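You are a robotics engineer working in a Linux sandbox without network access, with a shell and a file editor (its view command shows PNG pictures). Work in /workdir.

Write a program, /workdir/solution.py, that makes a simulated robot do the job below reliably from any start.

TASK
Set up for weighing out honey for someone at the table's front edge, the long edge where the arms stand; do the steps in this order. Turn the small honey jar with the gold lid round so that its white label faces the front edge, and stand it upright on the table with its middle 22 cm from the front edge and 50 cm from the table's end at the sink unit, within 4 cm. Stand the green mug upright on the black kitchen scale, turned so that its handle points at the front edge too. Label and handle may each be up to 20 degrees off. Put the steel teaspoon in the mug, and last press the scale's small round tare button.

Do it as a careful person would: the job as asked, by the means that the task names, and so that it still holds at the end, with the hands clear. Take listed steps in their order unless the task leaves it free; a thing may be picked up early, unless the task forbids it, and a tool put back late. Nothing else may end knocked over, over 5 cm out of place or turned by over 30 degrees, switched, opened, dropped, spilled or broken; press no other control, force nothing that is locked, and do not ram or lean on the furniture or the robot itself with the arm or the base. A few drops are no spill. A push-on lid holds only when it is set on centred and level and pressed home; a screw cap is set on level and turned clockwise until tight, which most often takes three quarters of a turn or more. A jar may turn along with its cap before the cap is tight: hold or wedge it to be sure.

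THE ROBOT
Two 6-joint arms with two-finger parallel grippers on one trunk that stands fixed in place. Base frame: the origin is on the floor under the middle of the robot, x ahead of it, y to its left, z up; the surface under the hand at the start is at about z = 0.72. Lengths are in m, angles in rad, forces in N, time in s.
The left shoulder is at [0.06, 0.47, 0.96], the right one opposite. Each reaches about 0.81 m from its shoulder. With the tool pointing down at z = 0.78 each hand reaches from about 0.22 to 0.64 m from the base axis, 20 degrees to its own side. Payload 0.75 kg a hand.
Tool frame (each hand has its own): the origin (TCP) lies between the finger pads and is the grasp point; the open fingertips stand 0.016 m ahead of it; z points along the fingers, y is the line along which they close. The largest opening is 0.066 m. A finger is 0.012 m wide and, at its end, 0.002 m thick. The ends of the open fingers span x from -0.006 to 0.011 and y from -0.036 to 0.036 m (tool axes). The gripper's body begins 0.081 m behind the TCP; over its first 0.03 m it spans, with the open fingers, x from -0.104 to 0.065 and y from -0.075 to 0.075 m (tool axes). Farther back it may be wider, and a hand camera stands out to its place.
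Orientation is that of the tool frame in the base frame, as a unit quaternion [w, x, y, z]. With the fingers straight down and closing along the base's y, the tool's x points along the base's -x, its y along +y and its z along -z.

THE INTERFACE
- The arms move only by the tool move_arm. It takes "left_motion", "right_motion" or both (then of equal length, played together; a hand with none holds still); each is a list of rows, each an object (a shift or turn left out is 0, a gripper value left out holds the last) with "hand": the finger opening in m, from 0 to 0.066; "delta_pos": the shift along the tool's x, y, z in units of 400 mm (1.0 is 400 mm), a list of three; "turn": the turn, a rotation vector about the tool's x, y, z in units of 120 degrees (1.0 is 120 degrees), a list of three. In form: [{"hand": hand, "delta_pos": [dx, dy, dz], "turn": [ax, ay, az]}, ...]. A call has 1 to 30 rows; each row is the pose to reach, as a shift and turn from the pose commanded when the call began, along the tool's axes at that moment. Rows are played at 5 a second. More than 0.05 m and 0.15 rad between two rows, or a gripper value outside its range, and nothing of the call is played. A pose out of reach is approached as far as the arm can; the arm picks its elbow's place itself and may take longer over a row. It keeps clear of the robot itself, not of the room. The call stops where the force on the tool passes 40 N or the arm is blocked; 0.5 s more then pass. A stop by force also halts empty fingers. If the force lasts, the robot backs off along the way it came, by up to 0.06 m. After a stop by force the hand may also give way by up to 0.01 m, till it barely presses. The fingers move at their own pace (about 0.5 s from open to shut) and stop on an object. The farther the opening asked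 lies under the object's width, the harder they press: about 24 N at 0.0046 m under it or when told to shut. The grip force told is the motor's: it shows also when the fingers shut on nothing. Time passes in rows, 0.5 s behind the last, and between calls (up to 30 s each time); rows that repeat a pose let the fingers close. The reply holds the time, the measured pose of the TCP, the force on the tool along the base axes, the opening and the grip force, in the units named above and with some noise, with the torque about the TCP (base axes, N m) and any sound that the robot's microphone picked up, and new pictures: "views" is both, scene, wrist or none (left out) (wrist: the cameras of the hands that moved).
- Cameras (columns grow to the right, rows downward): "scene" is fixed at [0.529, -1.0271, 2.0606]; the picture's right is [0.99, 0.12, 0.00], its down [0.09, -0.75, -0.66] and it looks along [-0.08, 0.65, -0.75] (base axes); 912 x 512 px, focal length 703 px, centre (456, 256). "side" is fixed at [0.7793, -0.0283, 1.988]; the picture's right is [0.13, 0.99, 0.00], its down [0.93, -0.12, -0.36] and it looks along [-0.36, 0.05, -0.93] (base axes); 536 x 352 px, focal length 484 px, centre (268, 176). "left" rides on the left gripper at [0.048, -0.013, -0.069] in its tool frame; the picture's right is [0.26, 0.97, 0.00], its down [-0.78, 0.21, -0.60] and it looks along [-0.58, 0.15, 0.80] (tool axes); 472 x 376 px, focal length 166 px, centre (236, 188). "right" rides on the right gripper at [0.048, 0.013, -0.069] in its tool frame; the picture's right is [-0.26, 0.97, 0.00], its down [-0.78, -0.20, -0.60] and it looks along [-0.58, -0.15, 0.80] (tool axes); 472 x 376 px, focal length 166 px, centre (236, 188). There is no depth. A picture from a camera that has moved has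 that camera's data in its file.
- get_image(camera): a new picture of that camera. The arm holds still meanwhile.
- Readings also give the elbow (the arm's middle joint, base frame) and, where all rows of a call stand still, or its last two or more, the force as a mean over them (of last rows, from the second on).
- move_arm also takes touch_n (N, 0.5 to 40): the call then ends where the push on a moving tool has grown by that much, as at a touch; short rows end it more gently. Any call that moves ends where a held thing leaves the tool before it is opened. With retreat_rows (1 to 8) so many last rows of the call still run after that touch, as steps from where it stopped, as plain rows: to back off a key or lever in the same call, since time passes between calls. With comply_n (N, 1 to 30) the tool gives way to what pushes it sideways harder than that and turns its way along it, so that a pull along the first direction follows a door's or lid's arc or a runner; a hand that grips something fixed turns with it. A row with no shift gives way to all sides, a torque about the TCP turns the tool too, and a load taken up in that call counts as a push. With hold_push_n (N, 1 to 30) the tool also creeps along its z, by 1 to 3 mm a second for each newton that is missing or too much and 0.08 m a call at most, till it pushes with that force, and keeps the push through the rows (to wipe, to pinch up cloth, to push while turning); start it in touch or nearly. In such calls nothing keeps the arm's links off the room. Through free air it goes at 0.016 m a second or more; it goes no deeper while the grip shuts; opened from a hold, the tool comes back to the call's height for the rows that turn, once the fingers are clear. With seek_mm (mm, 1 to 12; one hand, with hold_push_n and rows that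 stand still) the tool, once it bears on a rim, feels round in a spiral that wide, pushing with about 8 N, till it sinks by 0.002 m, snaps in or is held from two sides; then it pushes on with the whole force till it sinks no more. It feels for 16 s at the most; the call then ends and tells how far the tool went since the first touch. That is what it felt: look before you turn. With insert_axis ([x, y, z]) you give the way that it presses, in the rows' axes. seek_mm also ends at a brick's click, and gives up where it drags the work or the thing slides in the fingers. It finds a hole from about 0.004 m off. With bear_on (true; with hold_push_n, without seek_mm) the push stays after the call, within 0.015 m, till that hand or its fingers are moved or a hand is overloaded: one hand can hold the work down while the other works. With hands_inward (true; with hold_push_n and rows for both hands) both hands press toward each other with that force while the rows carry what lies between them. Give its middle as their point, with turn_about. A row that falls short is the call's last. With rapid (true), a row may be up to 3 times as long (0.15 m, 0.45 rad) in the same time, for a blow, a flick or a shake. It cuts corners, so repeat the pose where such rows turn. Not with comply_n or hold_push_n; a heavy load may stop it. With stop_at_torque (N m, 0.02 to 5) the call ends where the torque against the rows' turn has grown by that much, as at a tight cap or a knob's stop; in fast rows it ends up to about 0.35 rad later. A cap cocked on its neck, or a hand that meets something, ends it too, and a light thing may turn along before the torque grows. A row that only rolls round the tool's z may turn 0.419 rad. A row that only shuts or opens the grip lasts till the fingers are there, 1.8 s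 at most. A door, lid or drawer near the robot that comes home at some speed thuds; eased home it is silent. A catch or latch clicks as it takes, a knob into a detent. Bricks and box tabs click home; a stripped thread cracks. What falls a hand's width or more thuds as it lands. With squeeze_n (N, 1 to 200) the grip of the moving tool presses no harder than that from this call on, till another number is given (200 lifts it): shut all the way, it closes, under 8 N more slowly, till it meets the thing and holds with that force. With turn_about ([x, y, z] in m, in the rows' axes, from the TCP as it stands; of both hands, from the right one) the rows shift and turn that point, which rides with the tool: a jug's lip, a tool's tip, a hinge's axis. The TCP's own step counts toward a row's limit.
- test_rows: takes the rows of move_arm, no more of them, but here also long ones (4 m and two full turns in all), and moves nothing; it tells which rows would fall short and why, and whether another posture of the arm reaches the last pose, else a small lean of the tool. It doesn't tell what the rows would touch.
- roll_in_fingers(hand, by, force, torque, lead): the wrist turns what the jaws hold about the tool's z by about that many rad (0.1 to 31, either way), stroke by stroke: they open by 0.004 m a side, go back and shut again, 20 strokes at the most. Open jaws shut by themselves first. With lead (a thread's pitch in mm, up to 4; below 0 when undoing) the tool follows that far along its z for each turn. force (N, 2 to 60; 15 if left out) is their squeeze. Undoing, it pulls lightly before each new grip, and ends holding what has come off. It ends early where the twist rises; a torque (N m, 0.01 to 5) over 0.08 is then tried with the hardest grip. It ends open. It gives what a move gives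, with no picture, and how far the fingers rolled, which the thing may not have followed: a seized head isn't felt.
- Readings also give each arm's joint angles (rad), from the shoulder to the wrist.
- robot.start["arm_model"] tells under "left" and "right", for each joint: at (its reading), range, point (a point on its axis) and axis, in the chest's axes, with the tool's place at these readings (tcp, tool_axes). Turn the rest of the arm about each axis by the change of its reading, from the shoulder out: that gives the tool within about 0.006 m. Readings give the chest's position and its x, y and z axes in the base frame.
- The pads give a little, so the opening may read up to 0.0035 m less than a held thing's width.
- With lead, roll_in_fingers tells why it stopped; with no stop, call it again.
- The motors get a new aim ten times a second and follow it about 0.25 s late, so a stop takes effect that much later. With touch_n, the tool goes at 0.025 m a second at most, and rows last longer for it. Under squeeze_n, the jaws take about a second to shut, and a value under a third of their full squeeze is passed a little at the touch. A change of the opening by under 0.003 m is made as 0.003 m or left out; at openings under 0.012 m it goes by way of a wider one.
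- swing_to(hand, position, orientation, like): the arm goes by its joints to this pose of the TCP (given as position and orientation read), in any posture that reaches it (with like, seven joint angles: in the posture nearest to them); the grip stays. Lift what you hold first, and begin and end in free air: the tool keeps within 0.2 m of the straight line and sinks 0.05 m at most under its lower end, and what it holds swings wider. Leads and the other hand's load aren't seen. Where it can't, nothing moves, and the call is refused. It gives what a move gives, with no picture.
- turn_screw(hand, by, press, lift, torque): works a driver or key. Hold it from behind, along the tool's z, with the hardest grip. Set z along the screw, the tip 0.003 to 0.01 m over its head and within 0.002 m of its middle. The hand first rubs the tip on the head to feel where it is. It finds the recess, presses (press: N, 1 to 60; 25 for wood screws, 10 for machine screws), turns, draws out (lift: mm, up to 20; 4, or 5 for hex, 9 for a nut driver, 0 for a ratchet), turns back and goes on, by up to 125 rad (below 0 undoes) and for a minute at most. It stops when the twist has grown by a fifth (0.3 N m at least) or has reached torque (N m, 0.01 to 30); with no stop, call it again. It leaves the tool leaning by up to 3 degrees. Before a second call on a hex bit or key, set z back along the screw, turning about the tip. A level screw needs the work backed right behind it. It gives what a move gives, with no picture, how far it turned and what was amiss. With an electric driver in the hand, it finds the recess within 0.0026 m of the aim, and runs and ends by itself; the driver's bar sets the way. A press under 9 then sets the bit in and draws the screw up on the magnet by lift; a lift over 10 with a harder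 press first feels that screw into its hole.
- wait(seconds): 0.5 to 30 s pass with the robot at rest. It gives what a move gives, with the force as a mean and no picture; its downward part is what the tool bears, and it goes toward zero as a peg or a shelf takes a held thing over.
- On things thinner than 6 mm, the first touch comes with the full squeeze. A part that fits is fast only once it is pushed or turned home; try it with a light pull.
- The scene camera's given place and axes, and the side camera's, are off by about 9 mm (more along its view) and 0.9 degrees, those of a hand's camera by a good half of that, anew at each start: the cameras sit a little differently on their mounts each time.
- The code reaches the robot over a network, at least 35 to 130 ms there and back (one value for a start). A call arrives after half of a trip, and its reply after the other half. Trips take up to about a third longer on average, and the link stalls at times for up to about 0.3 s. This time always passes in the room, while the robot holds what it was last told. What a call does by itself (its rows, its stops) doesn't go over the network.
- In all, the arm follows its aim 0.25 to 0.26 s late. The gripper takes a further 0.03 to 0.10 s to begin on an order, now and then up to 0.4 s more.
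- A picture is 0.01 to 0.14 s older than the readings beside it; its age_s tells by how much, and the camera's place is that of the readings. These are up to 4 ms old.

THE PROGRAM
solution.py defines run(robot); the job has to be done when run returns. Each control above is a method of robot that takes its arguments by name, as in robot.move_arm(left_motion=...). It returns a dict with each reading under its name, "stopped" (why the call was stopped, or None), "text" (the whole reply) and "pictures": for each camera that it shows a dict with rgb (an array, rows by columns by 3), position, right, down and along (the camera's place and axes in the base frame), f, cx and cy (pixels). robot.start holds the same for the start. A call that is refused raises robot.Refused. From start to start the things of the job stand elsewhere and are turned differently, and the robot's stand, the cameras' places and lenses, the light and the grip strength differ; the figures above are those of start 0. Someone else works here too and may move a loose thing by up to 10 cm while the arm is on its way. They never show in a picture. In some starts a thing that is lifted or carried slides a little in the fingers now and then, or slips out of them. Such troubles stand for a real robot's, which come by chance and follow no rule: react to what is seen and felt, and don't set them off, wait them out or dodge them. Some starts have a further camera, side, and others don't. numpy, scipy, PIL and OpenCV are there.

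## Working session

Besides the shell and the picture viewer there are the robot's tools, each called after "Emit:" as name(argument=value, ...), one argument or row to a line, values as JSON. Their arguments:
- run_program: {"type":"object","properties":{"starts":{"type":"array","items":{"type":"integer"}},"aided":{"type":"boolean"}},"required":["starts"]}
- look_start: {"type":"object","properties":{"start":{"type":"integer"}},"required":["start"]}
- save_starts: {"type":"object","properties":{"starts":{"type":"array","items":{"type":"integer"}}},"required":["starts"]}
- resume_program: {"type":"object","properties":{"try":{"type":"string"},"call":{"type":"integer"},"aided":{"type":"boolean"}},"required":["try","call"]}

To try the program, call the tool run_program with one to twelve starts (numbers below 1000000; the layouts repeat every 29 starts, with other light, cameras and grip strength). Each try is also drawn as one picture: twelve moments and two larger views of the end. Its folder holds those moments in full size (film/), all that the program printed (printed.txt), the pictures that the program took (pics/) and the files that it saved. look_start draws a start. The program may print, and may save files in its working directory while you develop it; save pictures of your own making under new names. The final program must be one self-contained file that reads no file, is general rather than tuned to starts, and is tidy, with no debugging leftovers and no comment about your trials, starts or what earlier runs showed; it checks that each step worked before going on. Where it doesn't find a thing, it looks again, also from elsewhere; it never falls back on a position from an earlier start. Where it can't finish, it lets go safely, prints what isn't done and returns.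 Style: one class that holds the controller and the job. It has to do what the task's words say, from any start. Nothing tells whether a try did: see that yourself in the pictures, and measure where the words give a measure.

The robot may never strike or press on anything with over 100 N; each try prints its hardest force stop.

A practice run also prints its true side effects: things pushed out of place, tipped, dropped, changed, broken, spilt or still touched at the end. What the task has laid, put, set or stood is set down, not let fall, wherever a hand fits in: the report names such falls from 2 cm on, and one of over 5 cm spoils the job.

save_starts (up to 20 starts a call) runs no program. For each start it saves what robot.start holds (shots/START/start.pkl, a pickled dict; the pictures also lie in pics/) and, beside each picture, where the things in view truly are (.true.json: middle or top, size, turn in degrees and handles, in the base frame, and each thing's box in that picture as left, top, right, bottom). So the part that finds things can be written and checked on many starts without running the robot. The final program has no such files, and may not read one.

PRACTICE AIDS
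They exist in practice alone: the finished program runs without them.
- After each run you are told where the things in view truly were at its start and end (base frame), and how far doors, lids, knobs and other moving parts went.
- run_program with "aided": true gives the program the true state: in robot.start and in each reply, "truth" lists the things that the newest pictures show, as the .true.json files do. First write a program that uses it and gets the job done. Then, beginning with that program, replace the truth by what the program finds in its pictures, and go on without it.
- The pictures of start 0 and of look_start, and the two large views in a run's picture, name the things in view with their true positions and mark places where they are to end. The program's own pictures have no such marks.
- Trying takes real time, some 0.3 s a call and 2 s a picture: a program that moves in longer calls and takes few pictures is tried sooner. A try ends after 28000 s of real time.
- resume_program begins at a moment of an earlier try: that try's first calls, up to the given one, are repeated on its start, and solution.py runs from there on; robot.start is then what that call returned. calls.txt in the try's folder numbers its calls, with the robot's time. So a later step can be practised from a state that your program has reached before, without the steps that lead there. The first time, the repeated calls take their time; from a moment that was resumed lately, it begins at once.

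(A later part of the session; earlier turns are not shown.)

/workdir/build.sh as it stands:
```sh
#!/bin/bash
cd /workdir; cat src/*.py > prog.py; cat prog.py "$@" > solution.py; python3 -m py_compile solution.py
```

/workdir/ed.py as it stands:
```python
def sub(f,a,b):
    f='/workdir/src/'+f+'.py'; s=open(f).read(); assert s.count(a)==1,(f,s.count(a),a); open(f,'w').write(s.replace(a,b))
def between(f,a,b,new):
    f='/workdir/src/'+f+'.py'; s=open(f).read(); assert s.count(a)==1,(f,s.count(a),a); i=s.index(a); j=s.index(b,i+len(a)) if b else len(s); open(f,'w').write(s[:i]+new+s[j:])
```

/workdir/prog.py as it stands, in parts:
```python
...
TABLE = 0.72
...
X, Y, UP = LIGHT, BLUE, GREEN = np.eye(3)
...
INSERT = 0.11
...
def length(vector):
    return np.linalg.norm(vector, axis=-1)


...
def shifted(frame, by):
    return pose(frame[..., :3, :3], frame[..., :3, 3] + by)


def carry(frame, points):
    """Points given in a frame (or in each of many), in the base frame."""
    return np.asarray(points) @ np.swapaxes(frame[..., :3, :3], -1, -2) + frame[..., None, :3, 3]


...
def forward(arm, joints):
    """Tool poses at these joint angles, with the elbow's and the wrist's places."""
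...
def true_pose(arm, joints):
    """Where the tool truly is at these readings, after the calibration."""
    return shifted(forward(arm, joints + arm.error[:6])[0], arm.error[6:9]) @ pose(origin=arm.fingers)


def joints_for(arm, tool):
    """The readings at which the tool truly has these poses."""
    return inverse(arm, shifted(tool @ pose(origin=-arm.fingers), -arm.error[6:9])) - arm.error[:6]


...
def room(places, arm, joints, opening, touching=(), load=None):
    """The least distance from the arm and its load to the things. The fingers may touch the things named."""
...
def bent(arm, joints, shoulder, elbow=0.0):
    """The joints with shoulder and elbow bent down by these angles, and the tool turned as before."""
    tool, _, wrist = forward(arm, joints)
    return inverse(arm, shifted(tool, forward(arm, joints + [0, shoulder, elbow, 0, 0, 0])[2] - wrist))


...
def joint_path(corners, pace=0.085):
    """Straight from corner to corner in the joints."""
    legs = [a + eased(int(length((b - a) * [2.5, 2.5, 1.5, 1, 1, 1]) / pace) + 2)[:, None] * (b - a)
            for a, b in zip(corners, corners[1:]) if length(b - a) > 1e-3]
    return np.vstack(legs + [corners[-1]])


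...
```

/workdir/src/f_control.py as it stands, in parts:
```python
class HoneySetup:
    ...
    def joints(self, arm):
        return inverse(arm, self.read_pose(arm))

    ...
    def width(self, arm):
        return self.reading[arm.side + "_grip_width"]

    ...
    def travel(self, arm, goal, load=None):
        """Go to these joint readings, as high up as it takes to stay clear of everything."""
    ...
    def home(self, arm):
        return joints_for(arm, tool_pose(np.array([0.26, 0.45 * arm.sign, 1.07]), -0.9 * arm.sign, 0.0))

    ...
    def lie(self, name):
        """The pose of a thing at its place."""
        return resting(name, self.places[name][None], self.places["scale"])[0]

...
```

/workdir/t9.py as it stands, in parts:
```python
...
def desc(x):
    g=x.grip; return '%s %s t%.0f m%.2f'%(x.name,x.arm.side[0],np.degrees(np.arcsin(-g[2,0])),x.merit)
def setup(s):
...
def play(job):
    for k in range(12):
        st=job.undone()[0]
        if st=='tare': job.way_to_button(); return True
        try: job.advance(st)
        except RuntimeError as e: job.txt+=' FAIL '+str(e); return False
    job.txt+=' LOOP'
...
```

View /workdir/v/a.png

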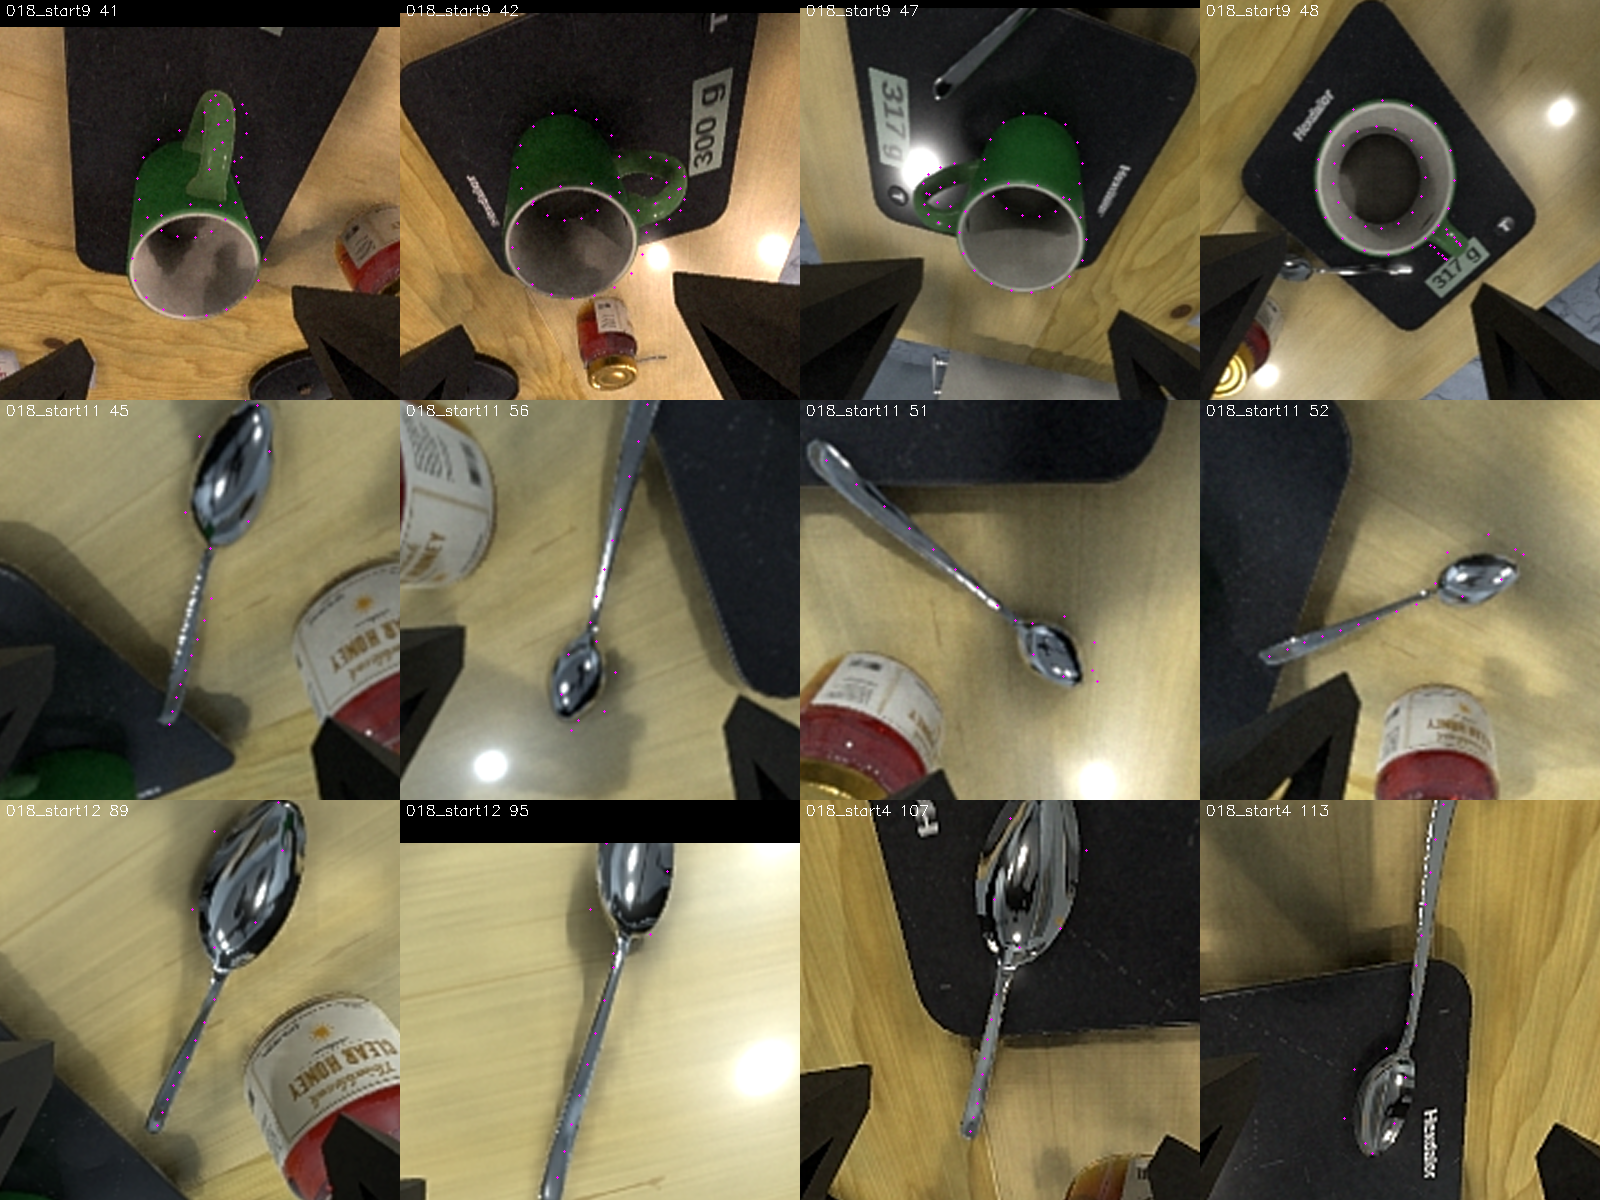

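```bash
cd /workdir && for r in 018_start0 018_start4 018_start12 017_start7 017_start2; do echo == $r; grep -E 'DEV|SOUND' runs/$r/trace.txt | sed -E 's/  +/ /g'; n=$(grep -n " insert " runs/$r/trace.txt | grep -v TROUBLE | tail -1 | cut -d: -f1); tail -n +$((n-8)) runs/$r/trace.txt | grep -v -E ' pic |glance' | head -17 | sed -E 's/  +/ /g' | cut -c1-120; done 2>&1 | head -75
```

```text
== 018_start0
 290.1 DEV DROP at [ 354. 62. 1093.8]
 290.1 SOUND heard: thud
 645.8 DEV DROP at [ 383.2 22.2 1149.9]
 645.8 SOUND heard: thud
1079.5 SOUND heard: click
 982.4 search spoon 0.03 -> [353.8 335.9 720. 60.9] score 0.80 seen 0.74 doubt 0
 984.8 line left 0.008 0.0015 miss [ 0. 0.3 -0.2] calls 1 w 24.1
 986.1 line left 0.005 0.002 miss [ 0.5 -0. 0.1] calls 1 w 24.1
 990.8 lower left 0.02 0.002 False tips [312.1 262.1 722.7] F [-7.8, 8.0, 15.1] calls 6
 993.5 set_opening left 0.0 w 7.6 f 24.2
 993.5 insert <spoon left tilt -28 yaw 180 end [417.2 -51.2 768.5 165. ] merit 1.70> call 561
 995.3 line left 0.007 miss [-1.1 0.2 0.9] calls 1 w 7.6
1005.2 travel left <spoon left tilt -28 yaw 180 end [417.2 -51.2 768.5 165. ] merit 1.70> calls 2 w 7.6
1009.7 line left 0.008 0.003 miss [2.4 0.5 0.7] calls 2 w 7.6
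1011.5 line left 0.005 0.003 miss [ 0.2 -0.4 0.5] calls 1 w 7.6
1011.5 let_go <spoon left tilt -28 yaw 180 end [417.2 -51.2 768.5 165. ] merit 1.70> call 571
1014.2 set_opening left 0.024 w 24.5 f 0.1
1017.2 line left 0.007 miss [ 4.9 -0. 0.9] calls 1 w 24.5
1017.2 look_again call 574
1017.2 find mug call 574
1031.2 travel left calls 3 w 24.5
1048.0 travel right calls 7 w 65.9
== 018_start4
 326.5 DEV DROP at [ 395.1 7.8 1112.6]
 326.5 SOUND heard: thud
 753.9 DEV DROP at [ 399.6 84.7 1109.2]
 753.9 SOUND heard: thud
1486.2 SOUND heard: click
1341.2 search spoon 0.03 -> [470. 280.2 720. -61.5] score 0.78 seen 0.79 doubt 0
1344.5 line left 0.008 0.0015 miss [0.3 0.1 0.8] calls 2 w 24.5
1345.7 line left 0.005 0.002 miss [ 0.5 0.1 -0.7] calls 1 w 24.5
1351.7 lower left 0.02 0.002 False tips [430.8 354.8 722.1] F [-9.8, 4.3, 15.9] calls 7
1354.6 set_opening left 0.0 w 7.0 f 32.8
1354.6 insert <spoon left tilt -28 yaw 180 end [417.2 -53.5 768.5 150. ] merit 1.42> call 689
1356.4 line left 0.007 miss [-1.6 -0.3 1.5] calls 1 w 7.0
1371.2 travel left <spoon left tilt -28 yaw 180 end [417.2 -53.5 768.5 150. ] merit 1.42> calls 3 w 7.0
1375.3 line left 0.008 0.003 miss [1.7 0.1 0.2] calls 1 w 7.0
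1377.1 line left 0.005 0.003 miss [ 2.2 -1.2 0.6] calls 1 w 7.0
1377.1 let_go <spoon left tilt -28 yaw 180 end [417.2 -53.5 768.5 150. ] merit 1.42> call 699
1380.0 set_opening left 0.024 w 24.1 f 0.1
1383.1 line left 0.007 miss [ 6.2 -0.3 1.4] calls 1 w 24.1
1383.1 look_again call 702
1383.1 find mug call 702
1402.2 travel left calls 4 w 66.1
1433.4 travel left calls 6 w 66.1
== 018_start12
 298.2 DEV DROP at [ 377.5 -14.2 1014.2]
 654.7 DEV DROP at [398. 50.1 952.3]
1088.4 SOUND heard: click
 986.8 search spoon 0.03 -> [294.5 311.5 720. 166.5] score 0.73 seen 0.79 doubt 0
 989.1 line left 0.008 0.0015 miss [-0.9 -0.2 0.1] calls 1 w 24.1
 990.5 line left 0.005 0.002 miss [0.6 0.5 0.5] calls 1 w 24.1
 995.9 lower left 0.02 0.002 False tips [379.7 290.9 722.9] F [-10.1, 5.5, 12.4] calls 7
 998.6 set_opening left 0.0 w 7.0 f 32.9
 998.6 insert <spoon left tilt -28 yaw 180 end [415.5 -60.1 768.5 90. ] merit 1.49> call 533
1000.4 line left 0.007 miss [1. 0.8 2.7] calls 1 w 7.0
1010.1 travel left <spoon left tilt -28 yaw 180 end [415.5 -60.1 768.5 90. ] merit 1.49> calls 2 w 6.8
1014.1 line left 0.008 0.003 miss [-0.2 0.9 -1.4] calls 1 w 6.8
1016.0 line left 0.005 0.003 miss [-0.1 1.4 -1.2] calls 1 w 6.8
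1016.0 let_go <spoon left tilt -28 yaw 180 end [415.5 -60.1 768.5 90. ] merit 1.49> call 542
1019.4 set_opening left 0.024 w 23.9 f 0.1
1022.4 line left 0.007 miss [ 5.9 -1.5 1.9] calls 1 w 23.9
1022.4 look_again call 545
1022.4 find mug call 545
1032.4 travel left calls 2 w 23.9
1050.9 travel right calls 6 w 65.9
== 017_start7
 321.6 DEV DROP at [ 398.1 32.9 1007.4]
 321.6 SOUND heard: thud
 648.9 DEV DROP at [410.4 52.5 954.8]
1048.5 SOUND heard: click
 939.2 search spoon 0.03 -> [536.9 333.4 720. 59.9] score 0.85 seen 1.00 doubt 0
 941.6 line left 0.008 0.0015 miss [ 0.3 -0.1 -0.6] calls 1 w 24.4
 942.9 line left 0.005 0.002 miss [-0.4 0. 0.2] calls 1 w 24.4
```

```bash
cd /workdir && cat > t39.py <<'E'
from t9 import *
def study(job,m):
    arm=m.arm; start=joints_for(arm,shifted(job.lie('spoon'),.035*UP)@m.grip); got={}
    job.joints=lambda a: start if a is arm else job.home(a); job.width=lambda a:.007; arm.opening=0.
    job.follow=lambda a,p,*r: got.setdefault('p',[]).append(p)
    if hasattr(job,'bring_over'): job.bring_over(m)
    else: job.travel(arm,joints_for(arm,shifted(m.end,INSERT*UP)@m.grip),m)
    p=np.vstack(got['p']); fr=true_pose(arm,p)@np.linalg.inv(m.grip); mid=carry(fr,[[-.048,0,.007]])[:,0]
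    print('  peak %.0f end %.0f rows %d dq %s room %.0f minx %.0f maxx %.0f'%(1e3*(mid[:,2].max()-TABLE),1e3*(mid[-1,2]-TABLE),len(p),np.degrees(p[-1]-start),1e3*room(job.places,arm,p,.007,load=m).min(),1e3*(mid[:,0].min()-job.places['table'][0]),1e3*(mid[:,0].max()-job.places['table'][0])))
for s in range(29):
    job=setup(s); mk=job.make
    def make(m):
        if m.into_mug: print(s,desc(m),end=''); study(job,m); del job.joints
        mk(m)
    job.make=make; play(job)
E
python3 t39.py
```

```text
0 spoon l t-15 m1.70  peak 469 end 207 rows 49 dq [   4.   10.  -41. -106.    4.   32.] room 37 minx 113 maxx 213
1 spoon l t-28 m1.79  peak 287 end 207 rows 40 dq [-23.  -5. -20. -43. -19. 100.] room 34 minx 188 maxx 212
2 spoon l t-15 m1.50  peak 351 end 207 rows 41 dq [ -5.   7. -35. -98.  21.  30.] room 23 minx 172 maxx 241
3 spoon l t-15 m1.52  peak 286 end 207 rows 46 dq [-14.  17. -52. -88.   2. -57.] room 37 minx 201 maxx 243
4 spoon l t-28 m1.79  peak 287 end 207 rows 65 dq [-29.  20. -74.   6.  32. 137.] room 35 minx 160 maxx 212
5 spoon l t-15 m1.63  peak 280 end 207 rows 50 dq [-26.  -0. -20. -66. -13. 146.] room 32 minx 187 maxx 213
6 spoon r t-15 m1.70  peak 274 end 207 rows 54 dq [-56. -22.  22.  70.  47.  14.] room 34 minx 158 maxx 210
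7 spoon l t0 m1.24  peak 274 end 204 rows 66 dq [-30.   9. -29. 104.  -5. 189.] room 31 minx 153 maxx 268
8 spoon l t-28 m1.79  peak 287 end 207 rows 39 dq [-16.   4. -40. -47. -10.  91.] room 37 minx 109 maxx 212
9 spoon l t-15 m1.32  peak 351 end 207 rows 49 dq [-12.  13. -47. -84.  32. -66.] room 37 minx 173 maxx 236
10 spoon l t-15 m1.56  peak 384 end 207 rows 64 dq [-36. -29.  36. -96. -50. 128.] room 32 minx 154 maxx 303
11 spoon l t-15 m1.57  peak 349 end 207 rows 42 dq [-12.   4. -29. -94. -11.  68.] room 32 minx 163 maxx 213
12 spoon l t0 m1.54  peak 347 end 204 rows 41 dq [ -5.  13. -38. -92.   6.  56.] room 31 minx 135 maxx 213
13 spoon l t-28 m1.54  peak 352 end 207 rows 55 dq [-41.  11. -58.  10.  39. 156.] room 20 minx 163 maxx 286
14 spoon l t-15 m1.69  peak 361 end 207 rows 44 dq [ -0.  13. -44. -94.  -9. -24.] room 37 minx 170 maxx 214
15 spoon l t-28 m1.79  peak 408 end 207 rows 51 dq [-40. -15.  -4.  62. -45. -48.] room 32 minx 169 maxx 219
16 spoon l t-28 m1.79  peak 408 end 207 rows 48 dq [-36.  -7. -20.  43. -38. -79.] room 36 minx 151 maxx 222
17 spoon l t-15 m1.64  peak 429 end 207 rows 50 dq [   3.   18.  -55. -100.   28.    6.] room 37 minx 141 maxx 212
18 spoon l t-15 m1.70  peak 429 end 207 rows 45 dq [-17.   1. -20. -71.  -8. 103.] room 34 minx 141 maxx 218
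19 spoon l t-28 m1.79  peak 415 end 207 rows 44 dq [ -2.   7. -49. -99.   4.  19.] room 34 minx 136 maxx 222
20 spoon l t0 m1.54  peak 339 end 204 rows 59 dq [ -32.   11.  -35. -111.   -7.  200.] room 31 minx 157 maxx 215
21 spoon l t-28 m1.77  peak 279 end 207 rows 44 dq [ -16.    3.  -42.    9.  -10. -119.] room 31 minx 194 maxx 226
22 spoon l t-28 m1.79  peak 282 end 207 rows 77 dq [-53.  18. -74.  14.  15. 115.] room 32 minx 130 maxx 223
23 spoon l t-15 m1.40  peak 339 end 207 rows 44 dq [-28.   4. -30. -94.  25. -51.] room 37 minx 176 maxx 313
24 spoon l t-28 m1.79  peak 420 end 207 rows 50 dq [-44.  -3. -27.  70. -20. -52.] room 36 minx 141 maxx 218
25 spoon l t0 m1.11  peak 342 end 204 rows 64 dq [-35.   1. -14. 104. -12. 165.] room 27 minx 204 maxx 301
26 spoon l t-15 m1.50  peak 285 end 207 rows 38 dq [-22.  16. -52. -89.  36. -43.] room 31 minx 197 maxx 315
27 spoon l t0 m1.41  peak 277 end 204 rows 79 dq [-18.  12. -37. -92.   5. 273.] room 31 minx 157 maxx 218
28 spoon l t-28 m1.79  peak 343 end 207 rows 61 dq [-46.   9. -55.  -5.  28. 139.] room 35 minx 161 maxx 212
```

```bash
cd /workdir && python3 - <<'E'
from ed import *
between('f_control','    def travel(self, arm, goal, load=None):','    def home(','''    def travel(self, arm, goal, load=None):
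        """Go to these joint readings on the lowest way that stays well clear of everything."""
        for other in self.arms.values():
            if other is not arm and length(self.joints(other) - self.home(other)) > 0.2 and length(goal - self.home(arm)) > 0:
                self.travel(other, self.home(other))
        here = self.joints(arm)
        opening = max(arm.opening, self.width(arm))
        wanted = min(0.02 if load else 0.03, room(self.places, arm, np.array([here, goal]), opening, load=load).min() - 0.003)
        ways = [joint_path([here, bent(arm, here, -first), bent(arm, goal, -second), goal])
                for first, second in product(np.arange(0, 0.61, 0.05 if load else 0.15), repeat=2)]
        best, most = None, -np.inf
        for path in sorted(ways, key=lambda path: np.percentile(forward(arm, path)[0][:, 2, 3], [50, 100]) @ [1, 3]):
            least = room(self.places, arm, path, opening, load=load).min()
''' + open('src/f_control.py').read().split("            least = room(self.places, arm, path, opening, load=load).min()\n")[1].split("    def home(")[0])
E
./build.sh devdrop.py; python3 t39.py | cut -c1-150
```

```text
0 spoon l t-15 m1.70  peak 224 end 207 rows 54 dq [   4.   10.  -41. -106.    4.   32.] room 21 minx 117 maxx 213
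1 spoon l t-28 m1.79  peak 241 end 207 rows 46 dq [-23.  -5. -20. -43. -19. 100.] room 21 minx 158 maxx 212
2 spoon l t-15 m1.50  peak 244 end 207 rows 51 dq [ -5.   7. -35. -98.  21.  30.] room 19 minx 185 maxx 241
3 spoon l t-15 m1.52  peak 207 end 207 rows 51 dq [-14.  17. -52. -88.   2. -57.] room 22 minx 185 maxx 224
4 spoon l t-28 m1.79  peak 207 end 207 rows 65 dq [-29.  20. -74.   6.  32. 137.] room 21 minx 155 maxx 216
5 spoon l t-15 m1.63  peak 207 end 207 rows 55 dq [-26.  -0. -20. -66. -13. 146.] room 21 minx 166 maxx 213
6 spoon r t-15 m1.70  peak 271 end 207 rows 55 dq [-56. -22.  22.  70.  47.  14.] room 25 minx 145 maxx 210
7 spoon l t0 m1.24  peak 204 end 204 rows 57 dq [-30.   9. -29. 104.  -5. 189.] room 22 minx 153 maxx 277
8 spoon l t-28 m1.79  peak 237 end 207 rows 50 dq [-16.   4. -40. -47. -10.  91.] room 21 minx 78 maxx 212
9 spoon l t-15 m1.32  peak 207 end 207 rows 54 dq [-12.  13. -47. -84.  32. -66.] room 21 minx 167 maxx 214
10 spoon l t-15 m1.56  peak 210 end 207 rows 54 dq [-36. -29.  36. -96. -50. 128.] room 26 minx 214 maxx 299
11 spoon l t-15 m1.57  peak 233 end 207 rows 51 dq [-12.   4. -29. -94. -11.  68.] room 22 minx 123 maxx 213
12 spoon l t0 m1.54  peak 204 end 204 rows 51 dq [ -5.  13. -38. -92.   6.  56.] room 23 minx 108 maxx 213
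13 spoon l t-28 m1.54  peak 207 end 207 rows 68 dq [-41.  11. -58.  10.  39. 156.] room 20 minx 212 maxx 267
14 spoon l t-15 m1.69  peak 217 end 207 rows 50 dq [ -0.  13. -44. -94.  -9. -24.] room 23 minx 146 maxx 214
15 spoon l t-28 m1.79  peak 261 end 207 rows 48 dq [-40. -15.  -4.  62. -45. -48.] room 20 minx 130 maxx 256
16 spoon l t-28 m1.79  peak 238 end 207 rows 50 dq [-36.  -7. -20.  43. -38. -79.] room 21 minx 114 maxx 255
17 spoon l t-15 m1.64  peak 240 end 207 rows 60 dq [   3.   18.  -55. -100.   28.    6.] room 22 minx 154 maxx 212
18 spoon l t-15 m1.70  peak 230 end 207 rows 48 dq [-17.   1. -20. -71.  -8. 103.] room 20 minx 168 maxx 212
19 spoon l t-28 m1.79  peak 232 end 207 rows 52 dq [ -2.   7. -49. -99.   4.  19.] room 29 minx 187 maxx 217
20 spoon l t0 m1.54  peak 204 end 204 rows 67 dq [ -32.   11.  -35. -111.   -7.  200.] room 21 minx 139 maxx 215
21 spoon l t-28 m1.77  peak 207 end 207 rows 53 dq [ -16.    3.  -42.    9.  -10. -119.] room 21 minx 179 maxx 233
22 spoon l t-28 m1.79  peak 207 end 207 rows 73 dq [-53.  18. -74.  14.  15. 115.] room 21 minx 130 maxx 237
23 spoon l t-15 m1.40  peak 230 end 207 rows 39 dq [-28.   4. -30. -94.  25. -51.] room 23 minx 209 maxx 303
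24 spoon l t-28 m1.79  peak 233 end 207 rows 51 dq [-44.  -3. -27.  70. -20. -52.] room 25 minx 110 maxx 237
25 spoon l t0 m1.11  peak 204 end 204 rows 53 dq [-35.   1. -14. 104. -12. 165.] room 23 minx 221 maxx 314
26 spoon l t-15 m1.50  peak 234 end 207 rows 39 dq [-22.  16. -52. -89.  36. -43.] room 20 minx 208 maxx 310
27 spoon l t0 m1.41  peak 204 end 204 rows 76 dq [-18.  12. -37. -92.   5. 273.] room 20 minx 153 maxx 218
28 spoon l t-28 m1.79  peak 207 end 207 rows 65 dq [-46.   9. -55.  -5.  28. 139.] room 20 minx 146 maxx 218
```

```bash
cd /workdir && ls && wc -l src/*.py && cat build.sh
```

```text
__pycache__
base.py
build.sh
dev_ba.py
dev_common.py
dev_finger.py
dev_finger2.py
dev_model.py
dev_model2.py
dev_pose.py
dev_replay.py
devdrop.py
devgrip.py
devrun.py
e1.py
ed.py
exp1.py
exp2.py
exp3.py
exp4.py
exp5.py
exp6.py
inmug.pkl
label.pkl
pics
prog.py
pv.py
pz.py
runs
shots
sm.sh
solution.py
src
src_v015
start0
t1.py
t10.py
t11.py
t12.py
t13.py
t14.py
t15.py
t16.py
t17.py
t18.py
t19.py
t2.py
t20.py
t21.py
t22.py
t23.py
t24.py
t25.py
t26.py
t27.py
t3.py
t30.py
t31.py
t32.py
t33.py
t34.py
t35.py
t36.py
t37.py
t38.py
t39.py
t4.py
t5.py
t6.py
t7.py
t8.py
t9.py
tr.sh
v
   73 src/a_head.py
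  138 src/b_geometry.py
  204 src/c_views.py
  228 src/d_find.py
  143 src/e_plan.py
  649 src/f_control.py
 1435 total
#!/bin/bash
cd /workdir; cat src/*.py > prog.py; cat prog.py "$@" > solution.py; python3 -m py_compile solution.py
```

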